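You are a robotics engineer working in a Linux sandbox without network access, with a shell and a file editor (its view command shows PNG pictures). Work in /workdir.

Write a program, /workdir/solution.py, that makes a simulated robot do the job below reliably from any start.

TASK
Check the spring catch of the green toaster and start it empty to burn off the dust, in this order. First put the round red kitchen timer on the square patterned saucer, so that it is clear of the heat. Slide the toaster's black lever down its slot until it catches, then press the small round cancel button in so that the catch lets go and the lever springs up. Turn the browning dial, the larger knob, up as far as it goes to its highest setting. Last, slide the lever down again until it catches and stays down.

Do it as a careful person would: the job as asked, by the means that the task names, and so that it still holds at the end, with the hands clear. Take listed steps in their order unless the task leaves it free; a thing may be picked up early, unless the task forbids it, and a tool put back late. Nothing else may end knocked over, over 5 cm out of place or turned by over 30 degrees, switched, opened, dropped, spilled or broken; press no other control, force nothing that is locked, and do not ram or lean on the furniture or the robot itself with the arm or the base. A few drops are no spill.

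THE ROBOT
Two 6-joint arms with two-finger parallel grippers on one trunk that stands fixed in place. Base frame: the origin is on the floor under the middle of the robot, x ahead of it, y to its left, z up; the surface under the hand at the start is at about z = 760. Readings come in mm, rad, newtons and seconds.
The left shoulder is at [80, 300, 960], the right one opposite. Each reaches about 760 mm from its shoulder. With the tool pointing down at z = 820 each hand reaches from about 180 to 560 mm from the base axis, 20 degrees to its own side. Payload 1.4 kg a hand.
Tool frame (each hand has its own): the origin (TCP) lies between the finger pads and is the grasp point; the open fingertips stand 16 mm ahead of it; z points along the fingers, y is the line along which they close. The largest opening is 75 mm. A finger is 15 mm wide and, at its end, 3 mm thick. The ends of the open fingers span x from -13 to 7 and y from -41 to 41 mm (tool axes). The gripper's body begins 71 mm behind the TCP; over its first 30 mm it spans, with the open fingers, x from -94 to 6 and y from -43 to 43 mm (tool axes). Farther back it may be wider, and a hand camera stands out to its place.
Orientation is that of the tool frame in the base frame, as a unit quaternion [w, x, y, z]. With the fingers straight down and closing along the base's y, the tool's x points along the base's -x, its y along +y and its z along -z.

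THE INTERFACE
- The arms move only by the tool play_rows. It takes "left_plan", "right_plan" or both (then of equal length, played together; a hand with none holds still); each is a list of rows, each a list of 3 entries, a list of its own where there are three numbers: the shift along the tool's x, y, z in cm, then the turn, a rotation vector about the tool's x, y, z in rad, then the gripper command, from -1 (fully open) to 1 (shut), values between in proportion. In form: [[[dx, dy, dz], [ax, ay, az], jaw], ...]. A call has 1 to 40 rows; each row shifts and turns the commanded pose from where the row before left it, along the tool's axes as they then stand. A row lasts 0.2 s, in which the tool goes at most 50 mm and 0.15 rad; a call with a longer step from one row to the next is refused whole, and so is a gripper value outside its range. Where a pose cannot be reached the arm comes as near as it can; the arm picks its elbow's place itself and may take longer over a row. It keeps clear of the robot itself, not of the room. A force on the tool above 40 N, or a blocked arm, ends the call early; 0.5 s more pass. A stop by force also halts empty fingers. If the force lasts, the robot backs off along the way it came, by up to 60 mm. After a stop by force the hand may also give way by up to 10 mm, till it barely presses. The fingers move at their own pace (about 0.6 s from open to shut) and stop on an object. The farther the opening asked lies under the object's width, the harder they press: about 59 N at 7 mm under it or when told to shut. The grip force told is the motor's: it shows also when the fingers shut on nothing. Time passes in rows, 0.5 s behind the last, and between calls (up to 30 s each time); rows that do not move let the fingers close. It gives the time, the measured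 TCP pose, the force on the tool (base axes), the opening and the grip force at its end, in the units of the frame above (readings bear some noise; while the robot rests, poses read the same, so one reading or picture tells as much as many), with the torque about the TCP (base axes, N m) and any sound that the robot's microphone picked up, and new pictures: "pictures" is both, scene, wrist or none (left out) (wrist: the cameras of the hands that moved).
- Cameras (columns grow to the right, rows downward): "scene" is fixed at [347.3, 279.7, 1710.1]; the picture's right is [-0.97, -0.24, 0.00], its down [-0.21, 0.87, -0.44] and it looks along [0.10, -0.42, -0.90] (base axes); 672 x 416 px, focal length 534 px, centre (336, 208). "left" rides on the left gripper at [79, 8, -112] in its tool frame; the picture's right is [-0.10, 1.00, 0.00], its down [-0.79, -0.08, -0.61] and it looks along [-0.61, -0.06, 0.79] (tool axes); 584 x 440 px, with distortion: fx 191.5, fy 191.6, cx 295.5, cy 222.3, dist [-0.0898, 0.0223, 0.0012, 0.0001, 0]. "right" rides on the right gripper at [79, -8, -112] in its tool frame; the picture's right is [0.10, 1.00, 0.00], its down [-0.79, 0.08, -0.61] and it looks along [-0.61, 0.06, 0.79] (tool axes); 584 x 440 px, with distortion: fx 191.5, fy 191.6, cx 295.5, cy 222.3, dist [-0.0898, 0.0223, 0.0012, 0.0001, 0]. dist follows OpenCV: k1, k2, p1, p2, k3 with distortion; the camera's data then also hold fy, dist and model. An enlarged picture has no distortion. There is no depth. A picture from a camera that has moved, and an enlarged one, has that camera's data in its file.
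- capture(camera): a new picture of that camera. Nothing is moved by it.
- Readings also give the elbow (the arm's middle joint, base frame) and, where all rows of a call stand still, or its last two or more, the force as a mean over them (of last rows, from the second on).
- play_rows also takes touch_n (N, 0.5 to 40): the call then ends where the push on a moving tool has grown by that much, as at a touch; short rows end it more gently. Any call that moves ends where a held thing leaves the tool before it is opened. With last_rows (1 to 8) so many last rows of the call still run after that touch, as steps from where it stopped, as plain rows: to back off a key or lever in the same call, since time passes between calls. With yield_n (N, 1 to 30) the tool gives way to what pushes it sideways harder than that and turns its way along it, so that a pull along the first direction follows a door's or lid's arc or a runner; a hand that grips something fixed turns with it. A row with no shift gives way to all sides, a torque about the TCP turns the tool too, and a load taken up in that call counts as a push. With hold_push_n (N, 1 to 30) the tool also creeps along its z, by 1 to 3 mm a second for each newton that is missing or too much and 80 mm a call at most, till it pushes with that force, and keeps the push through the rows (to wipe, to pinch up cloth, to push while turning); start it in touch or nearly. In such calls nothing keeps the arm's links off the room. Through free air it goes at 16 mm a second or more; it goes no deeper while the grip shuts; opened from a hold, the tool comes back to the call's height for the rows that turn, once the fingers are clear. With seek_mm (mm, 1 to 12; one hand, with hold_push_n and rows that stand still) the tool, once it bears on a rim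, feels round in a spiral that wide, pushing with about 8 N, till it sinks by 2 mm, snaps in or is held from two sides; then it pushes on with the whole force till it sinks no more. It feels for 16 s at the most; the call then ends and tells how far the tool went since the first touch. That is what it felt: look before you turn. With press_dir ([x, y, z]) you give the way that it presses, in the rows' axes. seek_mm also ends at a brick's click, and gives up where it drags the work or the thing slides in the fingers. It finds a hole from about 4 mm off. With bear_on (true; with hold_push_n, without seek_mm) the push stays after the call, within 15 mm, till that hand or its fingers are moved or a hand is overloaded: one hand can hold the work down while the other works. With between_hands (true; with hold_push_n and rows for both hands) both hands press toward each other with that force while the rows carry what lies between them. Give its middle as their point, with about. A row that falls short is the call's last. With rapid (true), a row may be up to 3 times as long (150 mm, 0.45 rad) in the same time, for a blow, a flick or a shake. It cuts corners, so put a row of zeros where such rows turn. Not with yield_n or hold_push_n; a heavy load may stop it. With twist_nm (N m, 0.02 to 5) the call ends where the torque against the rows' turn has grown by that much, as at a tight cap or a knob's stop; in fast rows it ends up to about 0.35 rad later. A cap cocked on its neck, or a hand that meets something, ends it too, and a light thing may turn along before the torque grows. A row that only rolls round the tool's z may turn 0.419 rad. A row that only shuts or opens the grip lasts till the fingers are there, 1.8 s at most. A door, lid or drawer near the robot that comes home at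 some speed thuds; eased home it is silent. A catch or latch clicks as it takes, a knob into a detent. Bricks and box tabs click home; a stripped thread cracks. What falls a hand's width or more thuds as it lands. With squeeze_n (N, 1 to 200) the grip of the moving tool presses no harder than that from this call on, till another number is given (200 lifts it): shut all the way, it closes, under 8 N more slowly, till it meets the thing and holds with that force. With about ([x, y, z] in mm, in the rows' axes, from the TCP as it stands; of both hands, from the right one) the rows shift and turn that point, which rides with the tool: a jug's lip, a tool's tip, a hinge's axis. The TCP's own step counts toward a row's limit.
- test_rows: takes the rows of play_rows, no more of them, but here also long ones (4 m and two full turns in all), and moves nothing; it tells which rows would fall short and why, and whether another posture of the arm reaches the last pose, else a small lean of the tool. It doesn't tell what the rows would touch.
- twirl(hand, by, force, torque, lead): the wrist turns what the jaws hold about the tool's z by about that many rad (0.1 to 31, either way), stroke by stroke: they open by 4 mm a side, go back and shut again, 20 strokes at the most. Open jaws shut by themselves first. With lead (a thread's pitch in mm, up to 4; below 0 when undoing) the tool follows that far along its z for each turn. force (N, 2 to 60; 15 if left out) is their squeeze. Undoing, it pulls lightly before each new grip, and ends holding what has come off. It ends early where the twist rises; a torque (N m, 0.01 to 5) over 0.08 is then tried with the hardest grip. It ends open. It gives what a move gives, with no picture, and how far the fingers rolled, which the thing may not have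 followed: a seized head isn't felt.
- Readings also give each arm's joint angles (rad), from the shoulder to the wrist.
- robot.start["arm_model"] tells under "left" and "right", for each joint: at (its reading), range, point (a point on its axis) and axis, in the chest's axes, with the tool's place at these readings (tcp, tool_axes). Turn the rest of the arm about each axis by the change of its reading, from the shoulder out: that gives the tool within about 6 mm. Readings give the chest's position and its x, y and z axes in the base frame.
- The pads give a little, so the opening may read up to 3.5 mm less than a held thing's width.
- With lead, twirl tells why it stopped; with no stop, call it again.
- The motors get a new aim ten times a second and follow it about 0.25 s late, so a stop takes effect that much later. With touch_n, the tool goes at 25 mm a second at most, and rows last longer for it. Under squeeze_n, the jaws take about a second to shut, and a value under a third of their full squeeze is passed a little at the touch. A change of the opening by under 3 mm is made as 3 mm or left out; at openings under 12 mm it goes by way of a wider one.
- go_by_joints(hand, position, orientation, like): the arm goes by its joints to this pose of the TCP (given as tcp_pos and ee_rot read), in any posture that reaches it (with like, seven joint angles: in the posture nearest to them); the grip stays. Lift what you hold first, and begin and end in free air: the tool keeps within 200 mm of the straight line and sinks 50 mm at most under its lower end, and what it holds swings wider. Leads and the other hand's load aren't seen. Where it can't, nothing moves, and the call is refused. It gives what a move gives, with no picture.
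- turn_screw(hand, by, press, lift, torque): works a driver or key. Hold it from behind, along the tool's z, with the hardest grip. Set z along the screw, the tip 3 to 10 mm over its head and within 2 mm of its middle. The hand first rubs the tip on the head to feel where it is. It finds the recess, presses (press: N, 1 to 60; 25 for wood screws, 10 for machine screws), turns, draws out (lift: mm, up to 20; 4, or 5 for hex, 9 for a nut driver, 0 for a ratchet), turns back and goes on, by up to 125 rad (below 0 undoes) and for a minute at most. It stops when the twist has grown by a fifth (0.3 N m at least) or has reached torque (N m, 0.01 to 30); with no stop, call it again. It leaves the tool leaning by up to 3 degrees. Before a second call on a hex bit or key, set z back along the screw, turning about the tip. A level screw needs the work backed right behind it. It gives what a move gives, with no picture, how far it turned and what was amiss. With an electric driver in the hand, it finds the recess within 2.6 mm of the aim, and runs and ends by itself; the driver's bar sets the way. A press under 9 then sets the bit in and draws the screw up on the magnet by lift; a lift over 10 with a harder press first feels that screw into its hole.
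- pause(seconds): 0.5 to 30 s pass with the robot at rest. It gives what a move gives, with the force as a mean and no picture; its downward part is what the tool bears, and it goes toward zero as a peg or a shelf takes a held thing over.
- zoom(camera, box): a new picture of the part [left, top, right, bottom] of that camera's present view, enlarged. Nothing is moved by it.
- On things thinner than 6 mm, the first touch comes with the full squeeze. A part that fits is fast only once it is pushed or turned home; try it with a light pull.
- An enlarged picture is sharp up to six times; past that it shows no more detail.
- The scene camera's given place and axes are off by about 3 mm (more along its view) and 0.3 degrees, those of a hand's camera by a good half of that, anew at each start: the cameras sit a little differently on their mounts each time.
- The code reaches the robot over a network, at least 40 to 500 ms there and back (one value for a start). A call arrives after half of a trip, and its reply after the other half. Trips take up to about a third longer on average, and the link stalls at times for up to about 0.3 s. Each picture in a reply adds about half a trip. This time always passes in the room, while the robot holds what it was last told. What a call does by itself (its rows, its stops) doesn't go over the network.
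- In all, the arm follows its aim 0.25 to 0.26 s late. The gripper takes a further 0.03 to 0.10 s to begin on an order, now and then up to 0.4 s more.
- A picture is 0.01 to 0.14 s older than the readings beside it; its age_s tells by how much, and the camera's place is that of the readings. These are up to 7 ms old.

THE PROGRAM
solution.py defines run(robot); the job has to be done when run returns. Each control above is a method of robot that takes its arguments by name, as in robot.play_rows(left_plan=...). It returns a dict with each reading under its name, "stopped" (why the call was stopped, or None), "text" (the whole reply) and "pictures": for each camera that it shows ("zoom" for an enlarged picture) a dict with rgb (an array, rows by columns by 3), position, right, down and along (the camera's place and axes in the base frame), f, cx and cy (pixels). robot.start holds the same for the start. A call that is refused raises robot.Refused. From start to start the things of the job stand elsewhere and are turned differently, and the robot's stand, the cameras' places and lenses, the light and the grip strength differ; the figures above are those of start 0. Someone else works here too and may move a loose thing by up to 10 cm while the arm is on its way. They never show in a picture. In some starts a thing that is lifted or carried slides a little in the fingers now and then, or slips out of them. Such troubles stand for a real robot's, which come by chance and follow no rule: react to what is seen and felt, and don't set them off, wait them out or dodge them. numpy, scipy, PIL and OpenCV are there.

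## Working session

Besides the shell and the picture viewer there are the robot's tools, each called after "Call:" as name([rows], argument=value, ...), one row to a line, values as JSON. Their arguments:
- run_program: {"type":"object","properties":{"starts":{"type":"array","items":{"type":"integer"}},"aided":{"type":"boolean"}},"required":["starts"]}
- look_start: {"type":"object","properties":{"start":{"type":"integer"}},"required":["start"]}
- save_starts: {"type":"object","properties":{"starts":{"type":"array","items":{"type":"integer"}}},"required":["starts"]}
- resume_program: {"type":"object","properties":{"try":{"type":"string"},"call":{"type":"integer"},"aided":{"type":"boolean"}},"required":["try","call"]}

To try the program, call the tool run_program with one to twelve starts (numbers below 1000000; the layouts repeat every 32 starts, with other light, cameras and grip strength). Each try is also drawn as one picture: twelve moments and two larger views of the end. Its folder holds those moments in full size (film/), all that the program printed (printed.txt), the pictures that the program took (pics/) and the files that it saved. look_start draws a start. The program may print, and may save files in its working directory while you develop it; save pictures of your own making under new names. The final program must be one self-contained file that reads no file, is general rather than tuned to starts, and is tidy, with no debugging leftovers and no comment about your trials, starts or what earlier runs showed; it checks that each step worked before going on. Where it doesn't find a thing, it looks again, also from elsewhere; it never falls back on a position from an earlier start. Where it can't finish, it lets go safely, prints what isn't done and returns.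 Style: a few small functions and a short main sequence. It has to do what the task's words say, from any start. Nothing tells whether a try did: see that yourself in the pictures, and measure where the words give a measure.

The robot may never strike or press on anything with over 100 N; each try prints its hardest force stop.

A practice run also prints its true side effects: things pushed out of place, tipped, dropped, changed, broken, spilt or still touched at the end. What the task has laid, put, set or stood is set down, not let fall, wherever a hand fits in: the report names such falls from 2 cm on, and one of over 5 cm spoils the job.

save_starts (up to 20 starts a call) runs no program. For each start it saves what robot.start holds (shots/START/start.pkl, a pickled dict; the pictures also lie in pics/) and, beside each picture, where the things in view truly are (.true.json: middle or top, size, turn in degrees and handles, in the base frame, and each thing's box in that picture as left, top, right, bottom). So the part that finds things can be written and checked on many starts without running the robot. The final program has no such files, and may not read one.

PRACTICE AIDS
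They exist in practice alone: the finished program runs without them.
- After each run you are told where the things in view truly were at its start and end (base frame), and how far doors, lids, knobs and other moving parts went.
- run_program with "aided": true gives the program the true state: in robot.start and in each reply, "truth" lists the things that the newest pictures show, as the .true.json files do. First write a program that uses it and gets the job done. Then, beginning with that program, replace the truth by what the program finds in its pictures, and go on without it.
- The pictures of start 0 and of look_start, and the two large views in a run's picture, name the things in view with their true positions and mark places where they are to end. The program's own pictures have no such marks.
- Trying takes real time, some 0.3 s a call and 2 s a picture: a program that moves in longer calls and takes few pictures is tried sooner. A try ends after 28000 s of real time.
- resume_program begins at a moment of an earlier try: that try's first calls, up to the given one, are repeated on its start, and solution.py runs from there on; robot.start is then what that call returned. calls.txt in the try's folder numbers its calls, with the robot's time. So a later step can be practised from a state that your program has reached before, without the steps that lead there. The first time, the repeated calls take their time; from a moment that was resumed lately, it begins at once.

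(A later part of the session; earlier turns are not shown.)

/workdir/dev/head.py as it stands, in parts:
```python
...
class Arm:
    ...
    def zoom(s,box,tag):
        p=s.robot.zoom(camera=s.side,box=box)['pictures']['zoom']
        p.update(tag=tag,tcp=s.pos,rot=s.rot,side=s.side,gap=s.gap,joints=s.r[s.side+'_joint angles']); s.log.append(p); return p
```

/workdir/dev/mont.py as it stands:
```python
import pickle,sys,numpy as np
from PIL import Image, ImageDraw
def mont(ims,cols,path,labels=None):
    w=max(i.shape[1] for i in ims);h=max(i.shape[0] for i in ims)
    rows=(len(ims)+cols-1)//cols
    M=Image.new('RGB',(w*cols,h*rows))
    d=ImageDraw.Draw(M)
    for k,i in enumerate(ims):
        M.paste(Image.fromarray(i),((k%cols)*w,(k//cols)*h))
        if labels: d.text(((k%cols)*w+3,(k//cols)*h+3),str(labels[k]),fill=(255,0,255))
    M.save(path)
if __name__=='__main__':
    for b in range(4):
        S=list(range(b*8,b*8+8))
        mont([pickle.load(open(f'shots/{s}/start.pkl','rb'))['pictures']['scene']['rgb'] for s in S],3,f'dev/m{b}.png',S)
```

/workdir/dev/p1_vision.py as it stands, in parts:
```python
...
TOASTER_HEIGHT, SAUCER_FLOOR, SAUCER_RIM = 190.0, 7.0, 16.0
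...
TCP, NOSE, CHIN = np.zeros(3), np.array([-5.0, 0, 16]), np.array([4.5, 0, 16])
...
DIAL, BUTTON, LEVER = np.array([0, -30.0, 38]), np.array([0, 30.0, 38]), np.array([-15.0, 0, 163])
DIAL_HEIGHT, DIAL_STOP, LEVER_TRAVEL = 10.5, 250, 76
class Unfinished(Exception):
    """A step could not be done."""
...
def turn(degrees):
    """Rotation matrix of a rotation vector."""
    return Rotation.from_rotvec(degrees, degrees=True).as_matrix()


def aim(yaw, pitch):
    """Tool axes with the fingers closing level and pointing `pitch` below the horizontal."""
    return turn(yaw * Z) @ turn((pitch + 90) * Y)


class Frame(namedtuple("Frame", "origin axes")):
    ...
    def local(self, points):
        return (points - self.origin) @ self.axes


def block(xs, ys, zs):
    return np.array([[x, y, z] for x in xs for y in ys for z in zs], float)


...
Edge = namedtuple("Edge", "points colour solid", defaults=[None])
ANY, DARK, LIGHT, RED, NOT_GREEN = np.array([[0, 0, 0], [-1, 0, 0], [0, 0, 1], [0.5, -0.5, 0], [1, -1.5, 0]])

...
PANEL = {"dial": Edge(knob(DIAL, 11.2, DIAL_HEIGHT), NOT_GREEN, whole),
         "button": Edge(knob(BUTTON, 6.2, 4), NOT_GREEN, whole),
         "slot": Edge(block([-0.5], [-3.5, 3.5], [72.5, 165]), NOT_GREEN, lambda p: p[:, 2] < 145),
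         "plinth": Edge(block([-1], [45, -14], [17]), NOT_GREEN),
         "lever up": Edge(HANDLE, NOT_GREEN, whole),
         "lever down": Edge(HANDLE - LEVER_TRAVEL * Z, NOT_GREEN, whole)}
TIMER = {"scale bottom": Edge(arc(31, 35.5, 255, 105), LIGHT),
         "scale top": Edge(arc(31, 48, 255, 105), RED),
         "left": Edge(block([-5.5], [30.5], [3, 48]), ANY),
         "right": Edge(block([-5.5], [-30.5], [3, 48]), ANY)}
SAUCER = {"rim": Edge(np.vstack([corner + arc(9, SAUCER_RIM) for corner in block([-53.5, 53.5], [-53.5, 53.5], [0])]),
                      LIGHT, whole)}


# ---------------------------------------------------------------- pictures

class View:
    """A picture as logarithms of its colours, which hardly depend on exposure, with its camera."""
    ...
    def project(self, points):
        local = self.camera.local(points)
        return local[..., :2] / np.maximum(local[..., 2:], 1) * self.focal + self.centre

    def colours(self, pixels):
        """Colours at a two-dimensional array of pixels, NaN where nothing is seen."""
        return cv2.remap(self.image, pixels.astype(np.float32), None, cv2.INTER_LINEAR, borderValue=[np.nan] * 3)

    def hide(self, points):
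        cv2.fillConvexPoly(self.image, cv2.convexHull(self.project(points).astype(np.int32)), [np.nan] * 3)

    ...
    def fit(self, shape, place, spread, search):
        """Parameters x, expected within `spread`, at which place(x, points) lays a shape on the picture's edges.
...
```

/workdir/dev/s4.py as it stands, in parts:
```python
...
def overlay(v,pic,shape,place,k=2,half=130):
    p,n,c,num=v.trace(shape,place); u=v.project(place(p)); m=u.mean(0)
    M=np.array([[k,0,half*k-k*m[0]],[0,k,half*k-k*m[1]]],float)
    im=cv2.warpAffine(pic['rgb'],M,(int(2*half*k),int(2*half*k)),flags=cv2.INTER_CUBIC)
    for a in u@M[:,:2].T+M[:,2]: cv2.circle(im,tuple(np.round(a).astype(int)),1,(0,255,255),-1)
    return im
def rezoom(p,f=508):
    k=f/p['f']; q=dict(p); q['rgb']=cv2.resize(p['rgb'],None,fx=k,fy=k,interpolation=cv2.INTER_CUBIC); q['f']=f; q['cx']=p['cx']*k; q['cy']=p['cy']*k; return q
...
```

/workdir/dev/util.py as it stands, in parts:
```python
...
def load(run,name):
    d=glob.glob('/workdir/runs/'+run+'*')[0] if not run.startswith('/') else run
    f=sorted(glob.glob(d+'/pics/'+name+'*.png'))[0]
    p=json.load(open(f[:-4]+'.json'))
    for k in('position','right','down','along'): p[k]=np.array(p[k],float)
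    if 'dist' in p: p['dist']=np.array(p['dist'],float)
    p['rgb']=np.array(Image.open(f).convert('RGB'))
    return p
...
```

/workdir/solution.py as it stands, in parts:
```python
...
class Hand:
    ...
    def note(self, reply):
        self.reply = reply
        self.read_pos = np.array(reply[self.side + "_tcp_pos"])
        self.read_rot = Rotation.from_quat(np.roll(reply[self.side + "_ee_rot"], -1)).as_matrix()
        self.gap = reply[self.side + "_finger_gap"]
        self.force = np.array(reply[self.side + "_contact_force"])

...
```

```bash
cd /workdir && sed -i 's/Edge(arc(31, 48, 255, 105), RED)/Edge(arc(31, 50.5, 255, 105), RED)/; s/\[30.5\], \[3, 48\]/[30.5], [3, 50]/; s/\[-30.5\], \[3, 48\]/[-30.5], [3, 50]/' dev/p1_vision.py && cat > dev/p2_motion.py <<'EOF'


# ---------------------------------------------------------------- the hands

class Hand:
    """An arm with its gripper. Its pose is the motors' reading, corrected by what its camera last saw."""

    def __init__(self, robot, side):
        self.robot, self.side, self.jaw = robot, side, -1.0
        self.shoulder = np.array([60.0, 300 if side == "left" else -300, 960])
        self.shift, self.twist, self.mount = np.zeros(3), np.eye(3), np.zeros(3)
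        self.note(robot.start)
        self.home = self.reading

    def note(self, reply):
        rotation = Rotation.from_quat(np.roll(reply[self.side + "_ee_rot"], -1))
        self.reading = Frame(np.array(reply[self.side + "_tcp_pos"]), rotation.as_matrix())
        self.gap, self.force = reply[self.side + "_finger_gap"], np.array(reply[self.side + "_contact_force"])
        self.stopped, self.clicked = reply.get("stopped"), "click" in reply.get("text", "")

    @property
    def pose(self):
        return Frame(self.reading.origin + self.shift, self.twist @ self.reading.axes)

    def reach(self, point):
        """Yaw from the shoulder to a point, and the steepest pitch up to 45 at which the arm gets there."""
        out = point - self.shift - self.shoulder
        yaw = np.degrees(np.arctan2(out[1], out[0]))
        for pitch in range(45, -1, -1):
            wrist = out - self.twist.T @ aim(yaw, pitch) @ [43.4, 0, 240.5] - 20 * turn(yaw * Z) @ X
            if np.linalg.norm(wrist) < 504:
                break
        return yaw, pitch

    def follow(self, poses, **options):
        rows = [[(last.local(pose.origin) / 10).tolist(), Rotation.from_matrix(last.axes.T @ pose.axes).as_rotvec().tolist(), self.jaw]
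                for last, pose in zip([self.pose] + poses, poses)]
        self.note(self.robot.play_rows(**{self.side + "_plan": rows}, pictures="none", **options))

    def step(self, to, axes, point=TCP, pace=25):
        """Command the straight move that would bring a point of the tool to a place."""
        start = self.pose
        shift, swing = to - axes @ point - start.origin, Rotation.from_matrix(axes @ start.axes.T).as_rotvec(degrees=True)
        rows = int(np.clip(np.ceil(max(np.linalg.norm(shift) / pace, np.linalg.norm(swing) / 6)), 1, 40))
        self.follow([Frame(start.origin + shift * k, turn(swing * k) @ start.axes) for k in np.arange(1, rows + 1) / rows])

    def move(self, to, axes, point=TCP, within=8, pace=25):
        """Step until the soft joints have let the point come near enough, or the arm is stopped."""
        for _ in range(5):
            self.step(to, axes, point, pace)
            if self.stopped or np.linalg.norm(self.pose(point) - to) < within:
                break

    def set_gap(self, gap):
        """Have the fingers go to this opening during the next move."""
        self.jaw = 1 - gap / 37.5

    def grip(self, gap, squeeze=200):
        self.set_gap(gap)
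        self.follow([self.pose], squeeze_n=squeeze)

    def view(self, box=(165, 50, 425, 300)):
        view = View(self.robot.zoom(camera=self.side, box=list(box))["pictures"]["zoom"])
        view.camera = Frame(self.pose(self.reading.local(view.camera.origin) + self.mount), self.twist @ view.camera.axes)
        return view

    def calibrate(self):
        """Learn how the camera sits on its mount from where it sees the open fingertips."""
        half = self.gap / 2 + 0.6
        tip = np.vstack([block([5.8, -5], [half, half + 2.8], [16]), block([4.9, -19], [half], [0]), [[4.9, half + 6.5, 0]]])
        tips = {side: Edge(tip * [1, side, 1], DARK, lambda p: p[:, 2] > 2) for side in (-1, 1)}
        offset, found = self.view((205, 120, 385, 270)).fit(tips, lambda x, p: self.pose(p - x), np.full(3, 3.0), 15)
        LOG('mount', self.side, offset, found)
        if min(found.values()) > 0.8:
            self.mount = self.mount + offset

    def sight(self, frame, shape, needed, wide=False):
        """Correct the hand's pose by a shape in view. Gives the view and the shape's clear edges, if the needed ones are among them."""
        view, pose, half = self.view(), self.pose, self.gap / 2
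        for side in (-1, 1):
            finger = np.vstack([block([7, -9], [half - 2, half + 5], [19]), block([9, -94], [half - 2, half + 30], [-60])])
            view.hide(pose(finger * [1, side, 1]))
        spread = np.array([15, 15, 15, 4, 4, 2] if wide else [4, 4, 4, 1.5, 1.5, 1])
        x, found = view.fit(shape, lambda x, p: (frame(p) - pose.origin - x[:3]) @ turn(x[3:]) + pose.origin, spread, 120 if wide else 30)
        clear = {name for name in found if found[name] > 0.6}
        LOG('sight', x, {k: int(100 * v) for k, v in found.items()}, 'total', self.shift + x[:3], Rotation.from_matrix(turn(x[3:]) @ self.twist).as_rotvec(degrees=True))
        if not needed <= clear or (abs(x) > 4 * spread).any():
            return None
        self.shift, self.twist = self.shift + x[:3], turn(x[3:]) @ self.twist
        view.camera = Frame(self.pose(pose.local(view.camera.origin)), turn(x[3:]) @ view.camera.axes)
        return Sighting(view, clear)

    def back_off(self, distance):
        self.move(self.pose(-distance * Z), self.pose.axes, within=12, pace=15)

    def park(self):
        if np.linalg.norm(self.reading.origin - self.home.origin) > 30:
            self.back_off(70)
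            self.set_gap(75)
            self.move(self.home.origin + self.shift, self.twist @ self.home.axes, within=25)


Sighting = namedtuple("Sighting", "view clear")


def scene(robot):
    return View(robot.capture(camera="scene")["pictures"]["scene"])


def look_for(find, hand):
    for _ in range(2):
        found = find(scene(hand.robot))
        if found is not None:
            return found
        hand.park()
    raise Unfinished("not found: " + find.__name__)


# ---------------------------------------------------------------- the timer

def holds_timer(hand):
    return 54 < hand.gap < 66


def pick_timer(hand, foot):
    """Grip the timer from the side and lift it. Gives its frame in the tool's, or None if that failed."""
    waist = foot + 28 * Z
    for distance, wide in ((95, True), (50, False)):
        yaw, pitch = hand.reach(waist)
        axes = aim(yaw, pitch)
        hand.move(waist, axes, distance * Z, within=15 if wide else 4)
        if not hand.sight(Frame(foot, turn(yaw * Z)), TIMER, {"scale bottom", "scale top"}, wide):
            return None
    LOG('pick', yaw, pitch)
    hand.move(waist, axes, 18 * Z, within=2, pace=12)
    hand.move(waist, axes, within=2.5, pace=8)
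    hand.grip(0, squeeze=35)
    held = Frame(hand.pose.local(foot) * [1, 0, 1], axes.T)
    LOG('held', held.origin, hand.gap)
    if holds_timer(hand):
        hand.move(waist + 30 * Z - 8 * turn(yaw * Z) @ X, axes, pace=10)
    return held if holds_timer(hand) else None


def carry_to_saucer(hand, held):
    for _ in range(4):
        saucer = look_for(find_saucer, hand)
        spot = saucer(SAUCER_FLOOR * Z)
        yaw, steepest = hand.reach(spot + 30 * Z)
        gripped = np.degrees(np.arcsin(-held.axes[2, 2]))
        pitch = min(steepest, max(gripped, 34))
        outward, here = turn(yaw * Z) @ X, hand.pose.origin
        lookout = spot + 85 * Z - 60 * outward
        radius = min(np.hypot(*(p - hand.shoulder)[:2]) for p in (here, lookout))
        hand.move((hand.shoulder + radius * outward) * [1, 1, 0] + here[2] * Z, aim(yaw, gripped), within=20)
        if holds_timer(hand):
            hand.move(lookout, aim(yaw, pitch))
        if not holds_timer(hand):
            return
        if hand.sight(saucer, SAUCER, {"rim"}, wide=True):
            break
    else:
        raise Unfinished("the saucer was not found again")
    yaw, steepest = hand.reach(spot + 30 * Z)
    pitch = min(steepest, max(gripped, 34))
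    LOG('place', yaw, pitch, gripped)
    spot = spot + 31 * abs(np.sin(np.radians(pitch - gripped))) * Z
    hand.move(spot + 25 * Z, aim(yaw, pitch), held.origin, within=4, pace=15)
    hand.step(spot - 8 * Z, aim(yaw, pitch), held.origin, pace=5)
    LOG('foot', hand.pose(held.origin) - spot)
    hand.grip(75)
    LOG('foot', hand.pose(held.origin) - spot)


def put_timer_on_saucer(hands):
    for _ in range(5):
        foot, saucer = look_for(find_timer, hands[0]), look_for(find_saucer, hands[0])
        if np.linalg.norm(foot - saucer.origin) < 22:
            return
        hand = min(hands, key=lambda hand: np.linalg.norm(saucer.origin - hand.shoulder))
        held = pick_timer(hand, foot)
        if held:
            carry_to_saucer(hand, held)
        hand.grip(75)
        hand.park()
    raise Unfinished("the timer would not stay on the saucer")


# ---------------------------------------------------------------- the toaster

class Controls:
    """The toaster's controls, worked by the nearer hand."""

    def __init__(self, hands):
        self.toaster = look_for(find_toaster, hands[0])
        self.hand = min(hands, key=lambda hand: np.linalg.norm(self.toaster.origin - hand.shoulder))
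        self.sighting = None

    def tool(self, roll=0, pitch=30):
        return self.toaster.axes @ turn(roll * X) @ aim(0, pitch)

    def go(self, place, axes, point=NOSE, **options):
        self.hand.move(self.toaster(np.array(place)), axes, point, **options)

    def where(self, point):
        return self.toaster.local(self.hand.pose(point))

    def look(self, wide=False):
        self.sighting = self.hand.sight(self.toaster, PANEL, {"dial", "button"}, wide)
        return self.sighting

    def survey(self):
        """Stand back and look at all the controls; find the toaster anew where they are not as expected."""
        self.hand.set_gap(75)
        for _ in range(4):
            if not self.sighting:
                self.toaster = look_for(find_toaster, self.hand)
                self.go([-120, 0, 150], self.tool(pitch=35), within=15)
                if not self.look(wide=True):
                    continue
            self.go([-60, 0, 135], self.tool(pitch=35))
            if self.look():
                return self.sighting.clear
        raise Unfinished("the toaster's controls were not found")

    def latch_lever(self):
        hand, axes = self.hand, self.tool(pitch=34)
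        self.survey()
        for firmness in (1, 3, 5):
            hand.set_gap(0)
            self.go(LEVER + [-30, 0, 18], axes, CHIN)
            self.go(LEVER + 12 * Z, axes, CHIN, within=3, pace=12)
            for _ in range(30):
                tip = self.where(CHIN)
                hand.step(self.toaster(tip + (LEVER - tip) * [0.6, 0.6, 0] - 12 * Z), axes, CHIN, pace=5)
                now = self.where(CHIN)
                LOG('chin', now)
                firmness -= now[2] < LEVER[2] - LEVER_TRAVEL + 6 and tip[2] - now[2] < 2
                if not firmness or hand.stopped or hand.force[2] > 34:
                    break
            for _ in range(12):
                tip = self.where(CHIN)
                hand.step(self.toaster(tip + (LEVER - tip) * [0.6, 0.6, 0] + 18 * Z), axes, CHIN, pace=8)
                LOG('chin', self.where(CHIN))
                if self.where(CHIN)[2] > now[2] + 8:
                    break
            self.go(self.where(CHIN) - 35 * X, axes, CHIN)
            if "lever down" in self.survey():
                return
        raise Unfinished("the lever did not stay down")

    def press_cancel(self):
        hand, axes, target = self.hand, self.tool(roll=-25), BUTTON - 2 * Z
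        for limit in (14, 22, 32):
            hand.set_gap(0)
            self.go(target + [-45, 0, 15], axes)
            if self.look():
                self.go(target - 18 * X, axes, within=2, pace=12)
            if self.sighting and self.look():
                self.go(target - 10 * X, axes, within=1.5, pace=5)
                for _ in range(limit):
                    tip = self.where(NOSE)
                    hand.step(self.toaster(tip + (target - tip) * [0, 0.6, 0.6] + 3 * X), axes, NOSE)
                    LOG('nose', self.where(NOSE) - BUTTON)
                    if hand.clicked or hand.stopped or self.where(NOSE)[0] > 3 or np.linalg.norm(hand.force) > limit:
                        break
                self.go(target + [-45, 0, 5], axes)
            if "lever up" in self.survey():
                return
        raise Unfinished("the lever did not spring up")

    def dial_angle(self):
        """Where the white mark on the dial points, clockwise from the top."""
        angles = np.arange(-55, 305)
        spokes = np.outer(np.cos(np.radians(angles)), Z) - np.outer(np.sin(np.radians(angles)), Y)
        points = self.toaster(DIAL - DIAL_HEIGHT * X + np.arange(5, 10)[:, None, None] * spokes)
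        light = self.sighting.view.colours(self.sighting.view.project(points))[..., 2].mean(0)
        angle = np.median(angles[light > (np.nanmax(light) + np.nanmedian(light)) / 2])
        LOG('mark', angle, np.nanmax(light) - np.nanmedian(light), np.isnan(light).sum())
        return angle

    def turn_dial_up(self):
        hand, axes, target = self.hand, self.tool(roll=20), DIAL - 3 * turn(20 * X) @ Z
        squeeze, angle, stroke = 15, 0, 0
        hand.set_gap(40)
        self.go(target + [-45, 0, 15], axes)
        self.look()
        for _ in range(12):
            self.go(target - 18 * X, axes, within=2, pace=12)
            if not self.look():
                self.survey()
                continue
            before, angle = angle, self.dial_angle()
            if angle > DIAL_STOP - 8 and before + stroke > DIAL_STOP + 10:
                self.go(target + [-45, 0, 15], axes)
                return
            if angle - before < stroke / 3:
                squeeze = min(2 * squeeze, 60)
            stroke = np.clip(DIAL_STOP + 15 - angle, 15, 40)
            self.go(target - 3 * X, axes, within=1.5, pace=5)
            hand.grip(0, squeeze)
            LOG('nose', self.where(NOSE) - DIAL)
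            pivot, start = self.toaster(DIAL), hand.pose
            rolls = [turn(roll * self.toaster.axes @ X) for roll in np.linspace(0, stroke, 11)[1:]]
            hand.follow([Frame(pivot + roll @ (start.origin - pivot), roll @ start.axes) for roll in rolls])
            hand.grip(40)
            self.go(target - 18 * X, hand.pose.axes, within=5, pace=8)
        raise Unfinished("the dial did not reach its highest setting")


# ---------------------------------------------------------------- the job

def run(robot):
    robot = Proxy(robot)  # LOG(
    hands = [Hand(robot, "left"), Hand(robot, "right")]
    for hand in hands:
        hand.calibrate()
    try:
        put_timer_on_saucer(hands)
        controls = Controls(hands)
        controls.latch_lever()
        controls.press_cancel()
        controls.turn_dial_up()
        controls.latch_lever()
    except (Unfinished, robot.Refused) as reason:
        print("Not done:", reason)
    for hand in hands:
        hand.park()
EOF
cat > dev/proxy.py <<'EOF'


np.set_printoptions(precision=1,suppress=True,linewidth=250)
_f=open('log.txt','w')
def LOG(*a): print('   ',*[round(float(x),2) if isinstance(x,(float,np.floating)) else x for x in a],file=_f,flush=True)
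class Proxy:
    def __init__(s,r): s._r=r; s.start=r.start; s.Refused=r.Refused; s.n=0; s.last={}
    def __getattr__(s,name):
        def call(**k):
            r=getattr(s._r,name)(**k); s.n+=1
            T={t['name']:t for t in r.get('truth',[])}
            now={a:T[b].get(c) for a,b,c in(('lev','toaster lever','now'),('btn','toaster cancel button','now'),('dial','toaster browning dial','now'),('T','toaster','centre'),('tim','kitchen timer','centre'),('tilt','kitchen timer','tilt'),('tdial','dial','now'),('S','square patterned saucer','centre')) if b in T}
            tr=' '.join(f"{a}={v}" for a,v in now.items() if s.last.get(a)!=v); s.last.update(now)
            if 'clock' in r and name not in('zoom','capture'):
                h='left' if 'left_plan' in k or k.get('hand')=='left' else 'right'
                ex=[l for l in r['text'].split('\n') if not l.startswith(('left_','right_','chest','clock','left joints','right joints'))]
                print(s.n,f"t{r['clock']}",h[0],len(k.get(h+'_plan',[])),np.array(r[h+'_tcp_pos']),'F',np.array(r[h+'_contact_force']),'gap',r[h+'_finger_gap'],tr,*ex,r.get('stopped') or '',file=_f,flush=True)
            else: print(s.n,name,k.get('camera'),tr,file=_f,flush=True)
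            return r
        return call
EOF
cat > dev/build.sh <<'EOF'
#!/bin/bash
cd /workdir
if [ "$1" = final ]; then cat dev/p1_vision.py dev/p2_motion.py | grep -v 'LOG(' > solution.py
else cat dev/p1_vision.py dev/p2_motion.py dev/proxy.py $2 > solution.py; fi
python3 -m py_compile solution.py && rm -rf __pycache__; wc -l solution.py
EOF
chmod +x dev/build.sh; dev/build.sh
cat > dev/s6.py <<'EOF'
import sys; sys.path.insert(0,'dev')
from s4 import *
ims=[];lab=[]
for s in (0,3,7,8,11,14,16,24):
    d=pickle.load(open(f'runs/005_start{s}/log.pkl','rb'))
    for p in d['log']:
        if p['tag'] in('saucer','survey','button'):
            p=rezoom(p,430); v=View(p); tcp=np.array(p['tcp'])
            if p['tag']=='saucer':
                t=d['truth']['square patterned saucer']; fr=Frame(np.array(t['centre'])-[0,0,8],turn(t['yaw']*Z)); sh=SAUCER
            else: fr=Frame(np.array(d['truth']['toaster']['centre'])-[135,0,95],np.eye(3)); sh=PANEL
            place=lambda x,q:(fr(q)-tcp-x[:3])@turn(x[3:6])+tcp
            x,sup=v.fit(sh,place,np.array([15,15,15,4,4,2]),120)
            print(s,p['tag'],p['side'],x,np.array(list(sup.values()))*100)
            ims.append(overlay(v,p,sh,lambda q:place(x,q),0.8,210));lab.append(s)
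mont(ims,6,'dev/a.png',lab)
EOF
python3 dev/s6.py
```

```text
548 solution.py
0 survey right [ -7.   -8.6 -12.8  -0.    1.8   1.8] [ 93.2 100.  100.  100.   90.2   0. ]
0 button right [ -1.4  -9.  -14.7  -0.6   1.7   1.4] [ 83.3 100.  100.  100.    0.    0. ]
0 saucer left [-2.4  3.9 -3.3  2.   0.6 -1.6] [96.]
3 survey right [-4.9 -2.4 -4.2 -0.2  0.3 -0.4] [ 95.6 100.  100.  100.   92.2   3.6]
3 button right [-1.6 -2.6 -6.2 -0.5 -0.3  0.1] [ 86.4 100.  100.  100.    0.    1.4]
3 saucer left [-2.6 -1.7 -2.2  4.4 -0.  -0. ] [98.6]
7 survey right [  2.4  -7.2 -12.1  -2.7   2.6   0.3] [ 95.7 100.  100.  100.   92.5   0. ]
7 button right [  6.6  -7.6 -13.8  -3.    2.3   0.3] [ 77. 100. 100. 100.   0.   0.]
7 saucer left [ 19.6  -5.2 -16.9   8.4  -0.4   4.5] [72.]
8 survey right [-6.2 -1.9  3.2 -2.1 -3.1  3.5] [ 95.8 100.  100.  100.   90.4   0. ]
8 button right [-0.5 -2.3  3.7 -2.6 -2.   2.8] [ 95.2 100.  100.  100.    0.    0. ]
8 saucer left [-2.5 -2.   5.4  0.3 -1.4 -0.3] [98.5]
11 survey right [-10.5   1.8   4.1   3.   -4.6  -1.6] [ 93.5 100.  100.  100.   98.    1.8]
11 button right [-4.8  3.7  6.6  2.9 -2.4 -2.4] [ 95.  100.  100.  100.    0.    1.4]
11 saucer left [  7.    4.4 -24.3   0.5   7.1   0. ] [95.4]
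14 survey right [-3.1 -0.3  5.5 -1.3 -3.6 -0.9] [ 95.7 100.  100.  100.   92.    0. ]
14 button right [-1.6 -0.3  8.4 -1.3 -2.5 -1.4] [ 96.8 100.  100.  100.    0.    2.7]
14 saucer left [  0.7   0.2 -10.5  -1.4   3.    0.6] [96.]
16 survey right [-12.5   3.5   6.3   3.2  -3.4  -0.7] [ 95.6 100.  100.  100.   91.8   0. ]
16 button right [-9.1  3.4  7.1  3.  -2.5 -0.8] [ 96.7 100.  100.  100.    0.    0. ]
16 saucer left [  4.4   4.8 -14.2  -2.    4.4  -0. ] [98.4]
24 survey right [ -2.3  -7.4 -10.   -0.2  -0.8  -1.4] [ 91.1 100.  100.  100.   90.4   0. ]
24 button right [ 5.3 -6.5 -8.7 -0.4  0.3 -1.8] [ 87.1 100.  100.  100.    0.    0. ]
24 saucer left [ 1.8 -0.2 -4.3  1.4  0.9  0.8] [95.5]
```

View /workdir/dev/a.png

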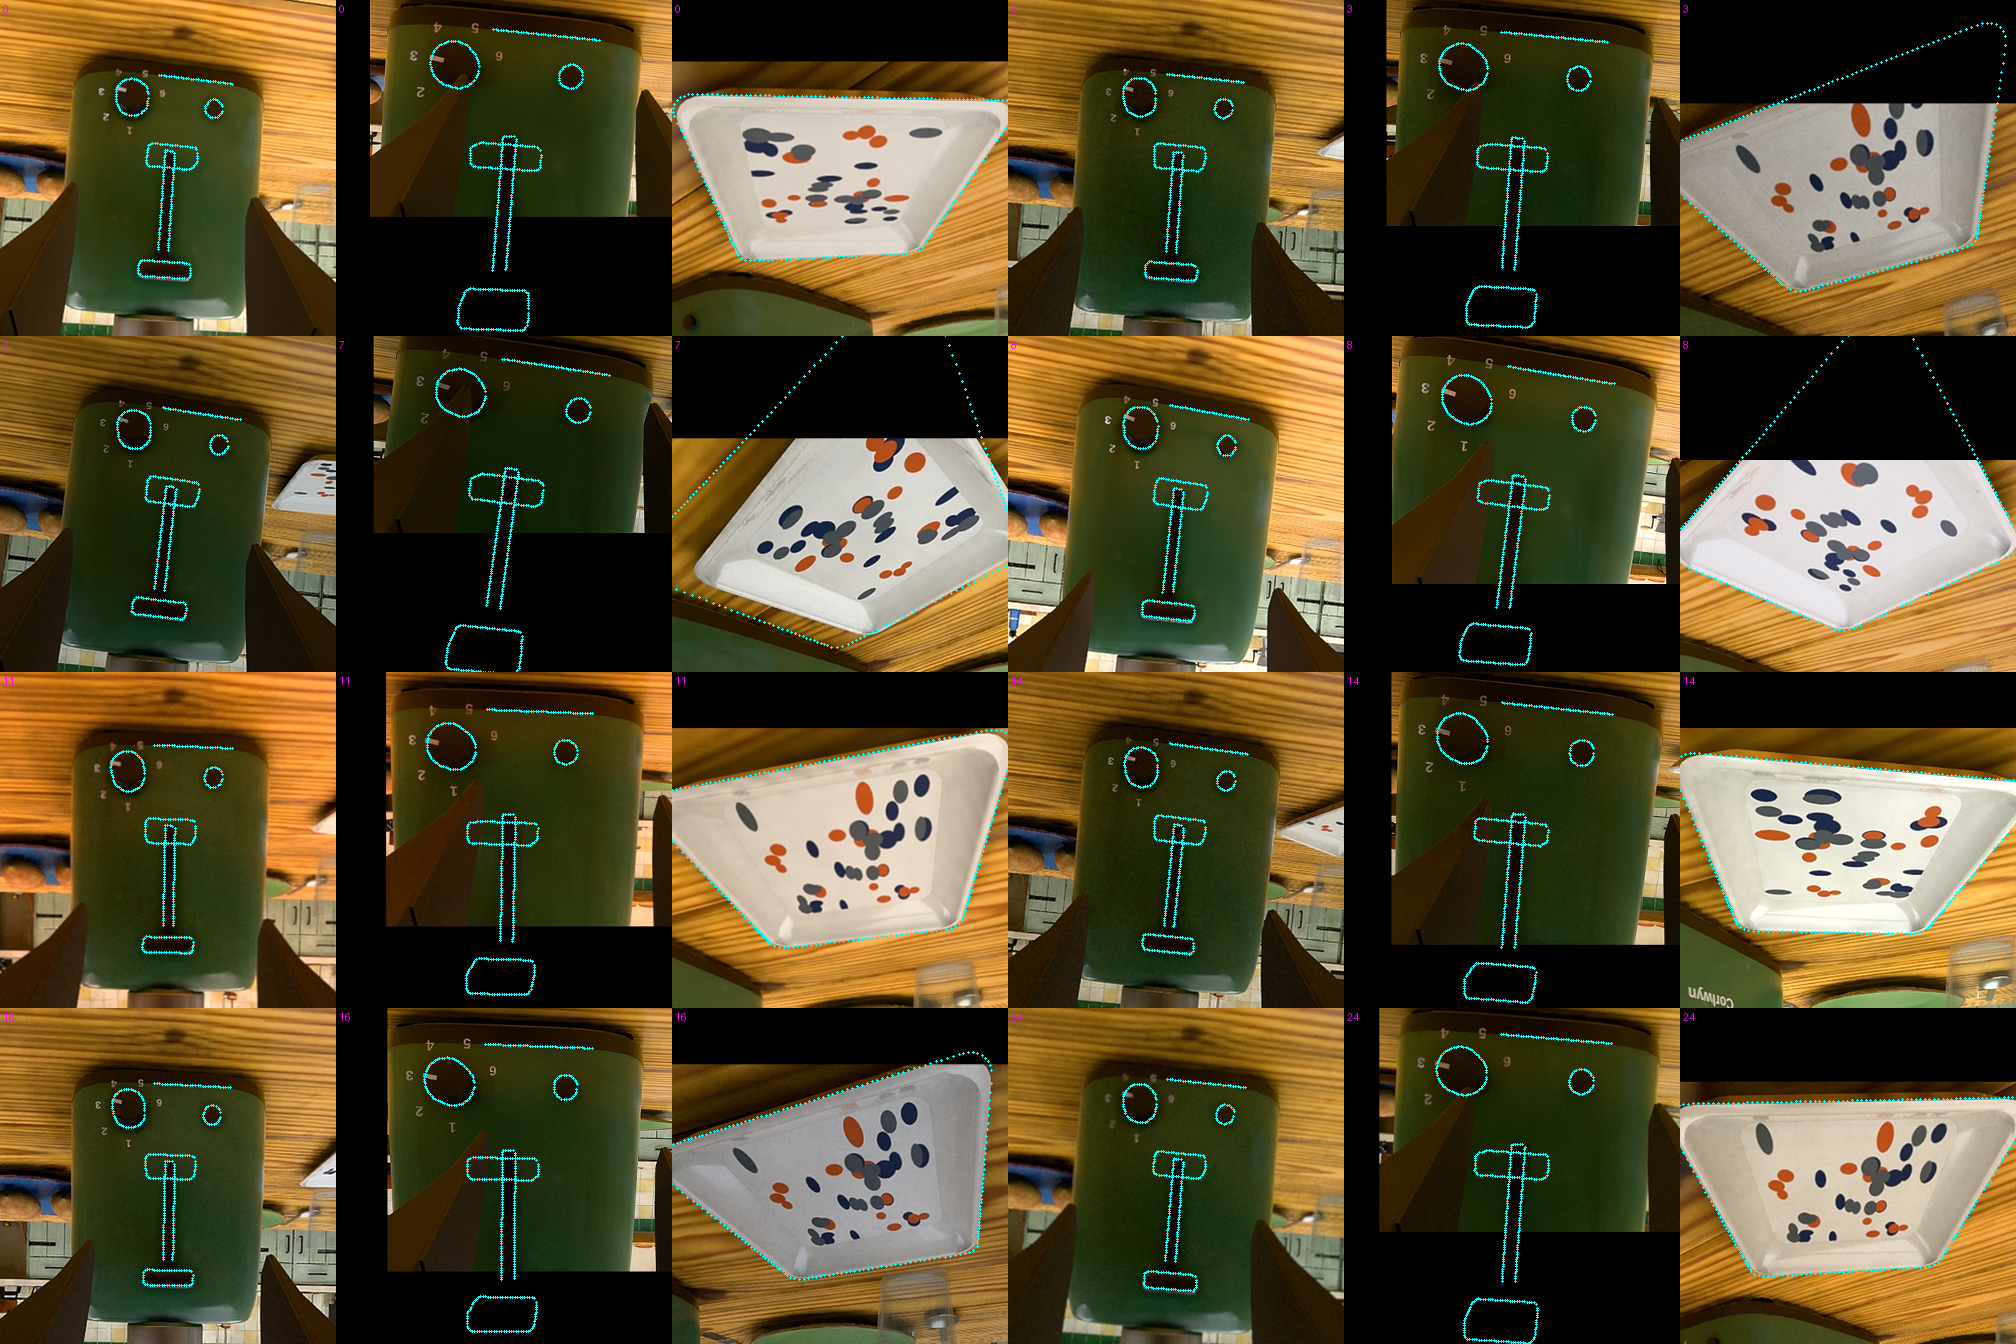

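```bash
cd /workdir && python3 - <<'EOF'
s=open('dev/p1_vision.py').read()
s=s.replace('ANY, DARK, LIGHT, RED, NOT_GREEN = np.array([[0, 0, 0], [-1, 0, 0], [0, 0, 1], [0.5, -0.5, 0], [1, -1.5, 0]])','ANY, DARK, LIGHT = np.array([[0, 0, 0], [-1, 0, 0], [0, 0, 1]])\nRED, WHITE, NOT_GREEN = np.array([[0.5, -0.5, 0], [-0.7, 0, 1], [1, -1.5, 0]])').replace('LIGHT, whole','WHITE, whole')
open('dev/p1_vision.py','w').write(s)
EOF
python3 dev/s6.py | grep saucer; dev/build.sh
```

```text
0 saucer left [-2.2  3.7 -3.5  2.   0.6 -1.5] [95.5]
3 saucer left [-2.3 -1.9 -2.3  4.5  0.  -0. ] [98.6]
7 saucer left [ 22.6   6.5 -24.1  -0.8  -2.8  -2.4] [68.9]
8 saucer left [-2.2 -2.3  5.4  0.4 -1.3 -0.3] [99.3]
11 saucer left [  7.1   4.1 -24.4   0.6   7.1   0.1] [95.9]
14 saucer left [  0.9   0.  -10.6  -1.4   3.1   0.6] [96.]
16 saucer left [  4.6   4.7 -14.3  -1.9   4.5  -0. ] [98.4]
24 saucer left [ 2.  -0.5 -4.5  1.5  0.9  0.9] [95.5]
549 solution.py
```

Call:
run_program(starts=[0,7], aided=true)

```text
start 0: the program ran to its end; ended at 110 s after 102 calls; force stops 0; side effects: none; picture: runs/008_start0/film.png
truly, at the start (base frame, mm): kitchen timer middle [593.0, -130.0, 967.0], turned 91.0 degrees; square patterned saucer middle [533.0, 71.0, 768.0], turned -129.0 degrees; toaster lever middle [661.0, -130.0, 886.0], slid to -0.0 (shut 0.0, open 76.0); toaster cancel button middle [555.0, -100.0, 798.0], slid to -0.0 (shut 0.0, open 2.0); toaster browning dial middle [552.0, -160.0, 798.0], turned to 100.0 degrees (shut 0.0, open 250.0); red napkin middle [470.0, 300.0, 760.0], its own corners [[580.0, 190.0, 760.0], [580.0, 410.0, 760.0], [360.0, 410.0, 760.0], [360.0, 190.0, 760.0]], 100% lying open; dial middle [592.0, -131.0, 997.0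], turned to 0.0 degrees (shut 0.0, open 355.0); green napkin middle [471.0, -601.0, 762.0], its own corners [[524.0, -655.0, 760.0], [525.0, -654.0, 761.0], [524.0, -653.0, 761.0], [521.0, -655.0, 762.0]], 26% lying open; toaster middle [692.0, -130.0, 855.0], turned -90.0 degrees; pot of thyme middle [770.0, 290.0, 896.0], turned 77.0 degrees; water jug middle [708.0, -573.0, 840.0], turned -70.0 degrees
truly, at the end (base frame, mm): kitchen timer middle [538.0, 72.0, 781.0], turned 106.0 degrees; square patterned saucer middle [533.0, 71.0, 768.0], turned -129.0 degrees; toaster lever middle [662.0, -130.0, 886.0], slid to -0.0 (shut 0.0, open 76.0); toaster cancel button middle [556.0, -100.0, 798.0], slid to -0.0 (shut 0.0, open 2.0); toaster browning dial middle [552.0, -160.0, 798.0], turned to 100.0 degrees (shut 0.0, open 250.0); red napkin middle [470.0, 300.0, 760.0], its own corners [[580.0, 190.0, 760.0], [580.0, 410.0, 760.0], [360.0, 410.0, 760.0], [360.0, 190.0, 760.0]], 100% lying open; dial middle [538.0, 72.0, 812.0], turned to 0.0 degrees (shut 0.0, open 355.0); green napkin middle [471.0, -601.0, 762.0], its own corners [[524.0, -655.0, 760.0], [525.0, -654.0, 761.0], [524.0, -653.0, 761.0], [521.0, -655.0, 762.0]], 26% lying open; toaster middle [693.0, -130.0, 855.0], turned -90.0 degrees; pot of thyme middle [770.0, 290.0, 896.0], turned 77.0 degrees; water jug middle [708.0, -573.0, 840.0], turned -70.0 degrees
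truly, parts that move: toaster lever slides from 0 (shut) to 76 (open) mm: -0 at the start, -0 to 2.5 on the way, -0 at the end; toaster cancel button slides from 0 (shut) to 2 (open) mm: -0 at the start, -0 to -0 on the way, -0 at the end; toaster browning dial turns from 0 (shut) to 250 (open) degrees: 100 at the start, 100 to 100 on the way, 100 at the end; dial turns from 0 (shut) to 355 (open) degrees: 0 at the start, 0 to 0 on the way, 0 at the end
Not done: the lever did not stay down

start 7: the program ran to its end; ended at 120 s after 107 calls; force stops 0; side effects: none; picture: runs/008_start7/film.png
truly, at the start (base frame, mm): kitchen timer middle [643.0, -130.0, 967.0], turned 91.0 degrees; square patterned saucer middle [702.0, 54.0, 768.0], turned 98.0 degrees; toaster lever middle [711.0, -130.0, 886.0], slid to -0.0 (shut 0.0, open 76.0); toaster cancel button middle [605.0, -100.0, 798.0], slid to -0.0 (shut 0.0, open 2.0); toaster browning dial middle [602.0, -160.0, 798.0], turned to 100.0 degrees (shut 0.0, open 250.0); red napkin middle [520.0, 300.0, 760.0], its own corners [[630.0, 190.0, 760.0], [630.0, 410.0, 760.0], [410.0, 410.0, 760.0], [410.0, 190.0, 760.0]], 100% lying open; dial middle [642.0, -131.0, 997.0], turned to 0.0 degrees (shut 0.0, open 355.0); green napkin middle [521.0, -601.0, 762.0], its own corners [[574.0, -655.0, 760.0], [575.0, -654.0, 761.0], [574.0, -653.0, 761.0], [571.0, -655.0, 762.0]], 26% lying open; toaster middle [742.0, -130.0, 855.0], turned -90.0 degrees; pot of thyme middle [820.0, 290.0, 896.0], turned 77.0 degrees; water jug middle [758.0, -573.0, 840.0], turned -70.0 degrees
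truly, at the end (base frame, mm): kitchen timer middle [697.0, 55.0, 781.0], turned 109.0 degrees; square patterned saucer middle [702.0, 54.0, 768.0], turned 98.0 degrees; toaster lever middle [711.0, -130.0, 811.0], slid to 75.4 (shut 0.0, open 76.0); toaster cancel button middle [605.0, -100.0, 798.0], slid to -0.0 (shut 0.0, open 2.0); toaster browning dial middle [602.0, -160.0, 798.0], turned to 100.0 degrees (shut 0.0, open 250.0); red napkin middle [520.0, 300.0, 760.0], its own corners [[630.0, 190.0, 760.0], [630.0, 410.0, 760.0], [410.0, 410.0, 760.0], [410.0, 190.0, 760.0]], 100% lying open; green napkin middle [521.0, -601.0, 762.0], its own corners [[574.0, -655.0, 760.0], [575.0, -654.0, 761.0], [574.0, -653.0, 761.0], [571.0, -655.0, 762.0]], 26% lying open; toaster middle [742.0, -130.0, 855.0], turned -90.0 degrees; dial middle [697.0, 55.0, 812.0], turned to 0.1 degrees (shut 0.0, open 355.0); pot of thyme middle [820.0, 290.0, 896.0], turned 77.0 degrees
truly, parts that move: toaster lever slides from 0 (shut) to 76 (open) mm: -0 at the start, -0 to 76 on the way, 75.4 at the end; toaster cancel button slides from 0 (shut) to 2 (open) mm: -0 at the start, -0 to -0 on the way, -0 at the end; toaster browning dial turns from 0 (shut) to 250 (open) degrees: 100 at the start, 100 to 100 on the way, 100 at the end; dial turns from 0 (shut) to 355 (open) degrees: 0 at the start, 0 to 0.1 on the way, 0.1 at the end
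Not done: the lever did not spring up
```

```bash
cd /workdir && cut -c1-200 runs/008_start0/log.txt | head -110
```

```text
1 zoom left lev=-0.0 btn=-0.0 dial=100.0 T=[692.0, -130.0, 855.0] tim=[593.0, -130.0, 967.0] tilt=2 tdial=0.0 S=[533.0, 71.0, 768.0]
    mount left [ 2.7  0.6 -3.8] {-1: np.float64(1.0), 1: np.float64(1.0)}
2 zoom right 
    mount right [ 2.2  0.4 -2.2] {-1: np.float64(1.0), 1: np.float64(1.0)}
3 capture scene 
    timer 0.81 [ 586. -118. 1002.]
4 capture scene 
    saucer 0.92 [524.  82. 776.]
5 t4.6 l 17 [ 519.4  -64.7 1027.7] F [-9.1  7.3 -2.9] gap 75.0  
6 zoom left 
    sight [-4.9 13.3 -4.2  2.   2.7  0.2] {'scale bottom': 96, 'scale top': 100, 'left': 89, 'right': 89} total [-4.9 13.3 -4.2] [2.  2.7 0.2]
7 t6.2 l 3 [ 562.2 -104.4 1016. ] F [ 0.7 -0.6  1.5] gap 75.0  
8 t7.0 l 1 [ 558.4 -105.2 1006.1] F [-5.4  4.7 -0.9] gap 75.0  
9 zoom left 
    sight [ 0.6  1.2 -2.3 -0.6 -1.   0.2] {'scale bottom': 97, 'scale top': 96, 'left': 80, 'right': 80} total [-4.2 14.5 -6.5] [1.4 1.8 0.4]
    pick -39.09 31
10 t8.3 l 3 [ 577.8 -123.4  996.9] F [-9.4  8.8 -2.4] gap 75.0  
11 t9.0 l 1 [ 578.5 -123.6  995.3] F [ 1.2 -2.2  0.2] gap 75.0  
12 t10.2 l 3 [ 590.6 -133.   984.7] F [-12.1  10.1  -1.8] gap 75.0  
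13 t11.7 l 1 [ 589.7 -133.9  982.2] F [-5.5  5.8 -0.1] gap 61.0  
    held [22.2  0.  13. ] 61.0
14 t13.1 l 4 [ 581.  -126.   984.7] F [-3.6  3.2 -3.2] gap 61.0 tim=[584.0, -123.0, 968.0] 
15 t14.3 l 3 [ 581.2 -124.8 1004.2] F [-3.2  3.4 -5.4] gap 61.0 tim=[584.0, -121.0, 987.0] 
16 t15.2 l 2 [ 582.9 -127.4 1022.7] F [ 7.7 -5.9  1.1] gap 61.0 tim=[586.0, -124.0, 1005.0] tilt=3 
17 t16.0 l 1 [ 584.3 -127.4 1018.4] F [ 3.6 -2.9  0.3] gap 61.0 tim=[587.0, -125.0, 1001.0] 
18 capture scene 
    saucer 0.91 [524.  82. 776.]
19 t18.8 l 10 [ 470.9   83.8 1001.8] F [ 5.3 -3.4 -0.4] gap 61.0 tim=[471.0, 85.0, 988.0] tilt=2 
20 t20.6 l 6 [484.2  86.1 868.6] F [-0.8 -0.8  1.8] gap 61.0 tim=[485.0, 88.0, 857.0] tilt=0 
21 t21.3 l 1 [474.5  94.3 856.3] F [ 2.5 -1.7 -0.4] gap 61.0 tim=[475.0, 97.0, 844.0] tilt=1 
22 zoom left 
    sight [-3.1 -2.7  2.6  0.8 -0.9 -1.8] {'rim': 99} total [-7.3 11.8 -3.9] [ 2.3  0.9 -1.4]
    place -25.99 34 31.0
23 t23.7 l 5 [533.6  67.5 828.3] F [-2.   1.6 -1.1] gap 61.0 tim=[534.0, 70.0, 816.0] 
24 t24.4 l 1 [533.5  70.5 823.4] F [-5.7  1.7 -0.8] gap 61.0 tim=[534.0, 73.0, 811.0] tilt=2 
25 t26.4 l 7 [535.7  67.9 794. ] F [-2.9  1.6  0. ] gap 61.0 tim=[537.0, 72.0, 782.0] tilt=1 
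    foot [ 3.  -1.6 -4.2]
26 t27.3 l 1 [538.4  66.8 796.2] F [-3.   1.9  2.3] gap 75.0 tim=[538.0, 72.0, 781.0] tilt=0 
    foot [ 6.  -2.9 -2. ]
27 t28.1 l 1 [538.5  66.8 796.2] F [-2.3  2.3  2. ] gap 75.0  
28 t29.6 l 5 [488.5  91.1 829.4] F [ 4.1 -1.2 -3.9] gap 75.0  
29 t32.4 l 11 [388.8 295.6 881.2] F [-8.9 -1.1 -0.9] gap 75.0  
30 capture scene 
    timer 0.78 [530.  82. 812.]
31 capture scene 
    saucer 0.92 [524.  82. 776.]
32 capture scene 
    toaster 0.88 [ 684. -120.  950.]
33 capture scene 
    toaster 0.88 [ 684. -120.  950.]
34 t36.3 r 10 [ 415.2 -120.   916.7] F [1.2 1.5 0.9] gap 75.0  
35 zoom right 
    sight [-15.2   1.6 -18.8  -0.7  -0.1   1.7] {'dial': 96, 'button': 100, 'slot': 100, 'plinth': 100, 'lever up': 90, 'lever down': 9} total [-15.2   1.6 -18.8] [-0.7 -0.1  1.7]
36 t38.2 r 3 [ 485.  -122.6  918.8] F [-4.8 -2.1 -1.6] gap 75.0  
37 zoom right 
    sight [3.5 2.6 5.5 0.4 1.2 0.5] {'dial': 94, 'button': 100, 'slot': 100, 'plinth': 100, 'lever up': 90, 'lever down': 0} total [-11.7   4.2 -13.4] [-0.3  1.1  2.2]
38 t39.5 r 3 [ 504.  -125.3  956.7] F [ 2.5  2.5 -1.5] gap 0.0  
39 t40.2 r 1 [ 504.2 -125.7  966.1] F [-1.4  0.2 -3.7] gap 0.0  
40 t41.4 r 3 [ 533.1 -124.8  971.2] F [-6.5 -2.9 -1.6] gap 0.0  
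41 t42.2 r 1 [ 536.3 -123.8  962.5] F [-8.4 -2.1 -1.7] gap 0.0  
42 t43.3 r 3 [ 538.4 -122.8  957.8] F [-0.2  0.3  2. ] gap 0.0  
    chin [-11.4   1.4 171.9]
43 t44.5 r 3 [ 538.8 -121.8  949.9] F [-2.6 -0.7  2.2] gap 0.0  
    chin [-10.9   2.5 164.1]
44 t45.6 r 3 [ 542.4 -121.3  949.4] F [-0.6  0.2  4.5] gap 0.0  
    chin [ -7.1   3.1 163.7]
45 t46.8 r 3 [ 543.4 -120.2  947.6] F [-5.2 -2.2  3.4] gap 0.0  
    chin [ -6.    4.2 162. ]
46 t48.0 r 3 [ 543.7 -120.5  946.4] F [-1.6 -0.7  5.9] gap 0.0 lev=0.8 
    chin [ -5.8   3.8 160.7]
47 t49.1 r 3 [ 544.3 -120.4  944.8] F [1.8 1.1 6.2] gap 0.0 lev=1.4 
    chin [ -5.2   4.  159.1]
48 t50.3 r 3 [ 546.  -122.8  943.9] F [ 0.5 -0.9  8.2] gap 0.0 lev=-0.0 
    chin [ -3.4   1.4 158.3]
49 t51.4 r 3 [ 545.2 -122.3  943. ] F [ 2.5  1.  10. ] gap 0.0  
    chin [ -4.3   1.9 157.3]
50 t52.6 r 3 [ 544.3 -121.5  941.9] F [ 2.4  0.6 10.2] gap 0.0  
    chin [ -5.1   2.8 156.3]
51 t54.2 r 3 [ 548.  -120.5  949.2] F [ 0.2 -0.4  1.1] gap 0.0  stops so far: 1 stopped in row 3 (right hand): the arm was blocked (hand on something outside); the commanded pose is now the measured o
    chin [ -1.1   3.8 163.9]
52 t55.4 r 3 [ 535.4 -123.9  951.5] F [-3.2 -2.1 -2.4] gap 0.0  stops so far: 1 
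    chin [-15.1   0.1 165. ]
53 t56.6 r 3 [ 535.1 -122.5  971.1] F [3.8 1.7 0.4] gap 0.0  stops so far: 1 
    chin [-14.9   1.7 185. ]
54 t57.5 r 2 [ 501.9 -122.3  972. ] F [4.7 3.  1.1] gap 0.0  stops so far: 1 
55 t58.7 r 3 [ 486.7 -123.2  922.5] F [ 1.4 -0.1  2. ] gap 75.0  stops so far: 1 
56 t59.4 r 1 [ 484.8 -123.3  913.3] F [-1.2  0.   1.8] gap 75.0  stops so far: 1 
57 zoom right 
    sight [ 1.1 -1.6  0.3  0.   0.3 -0.2] {'dial': 92, 'button': 100, 'slot': 100, 'plinth': 100, 'lever up': 90, 'lever down': 0} total [-10.6   2.5 -13.1] [-0.3  1.4  2. ]
58 t60.7 r 3 [ 500.1 -121.9  953. ] F [ 0.  -0.3 -4. ] gap 0.0  stops so far: 1 
59 t61.5 r 1 [ 503.3 -122.1  967. ] F [-2.6 -1.1 -2.9] gap 0.0  stops so far: 1 
60 t62.7 r 3 [ 533.5 -123.8  971.9] F [-5.4 -2.4 -2.2] gap 0.0  stops so far: 1 
61 t63.4 r 1 [ 534.1 -123.3  961.7] F [0.8 0.9 2.1] gap 0.0  stops so far: 1 
62 t64.8 r 3 [ 536.9 -121.3  954.4] F [2.5 2.8 1.9] gap 0.0  stops so far: 1 
    chin [-11.8   1.3 168.8]
63 t65.9 r 3 [ 538.5 -120.9  949.9] F [-0.7 -0.1  3.2] gap 0.0  stops so far: 1 
    chin [-10.1   1.8 164.4]
64 t67.1 r 3 [ 541.4 -118.7  949.1] F [-3.2 -3.   3.9] gap 0.0  stops so far: 1 
    chin [ -7.    4.  163.8]
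65 t68.2 r 3 [ 543.3 -119.3  947.6] F [-3.2 -1.8  5.1] gap 0.0  stops so far: 1 
    chin [ -5.1   3.5 162.3]
66 t69.4 r 3 [ 542.8 -118.2  944.8] F [-2.  -2.2  4.7] gap 0.0 lev=2.3 stops so far: 1 
    chin [ -5.7   4.5 159.4]
67 t70.6 r 3 [ 542.6 -118.2  944.1] F [-1.8 -0.6  7.9] gap 0.0 lev=2.4 stops so far: 1 
    chin [ -5.9   4.5 158.7]
68 t71.7 r 3 [ 542.8 -119.1  943.4] F [ 1.2  1.  10.3] gap 0.0 lev=2.5 stops so far: 1 
    chin [ -5.6   3.6 158.1]
69 t72.9 r 3 [ 542.2 -118.3  942.4] F [-0.6 -0.5  9.2] gap 0.0 lev=2.3 stops so far: 1 
    chin [ -6.2   4.4 157.1]
70 t74.0 r 3 [ 542.6 -119.2  941.3] F [-1.  -0.5 11.5] gap 0.0 lev=1.8 stops so far: 1 
```

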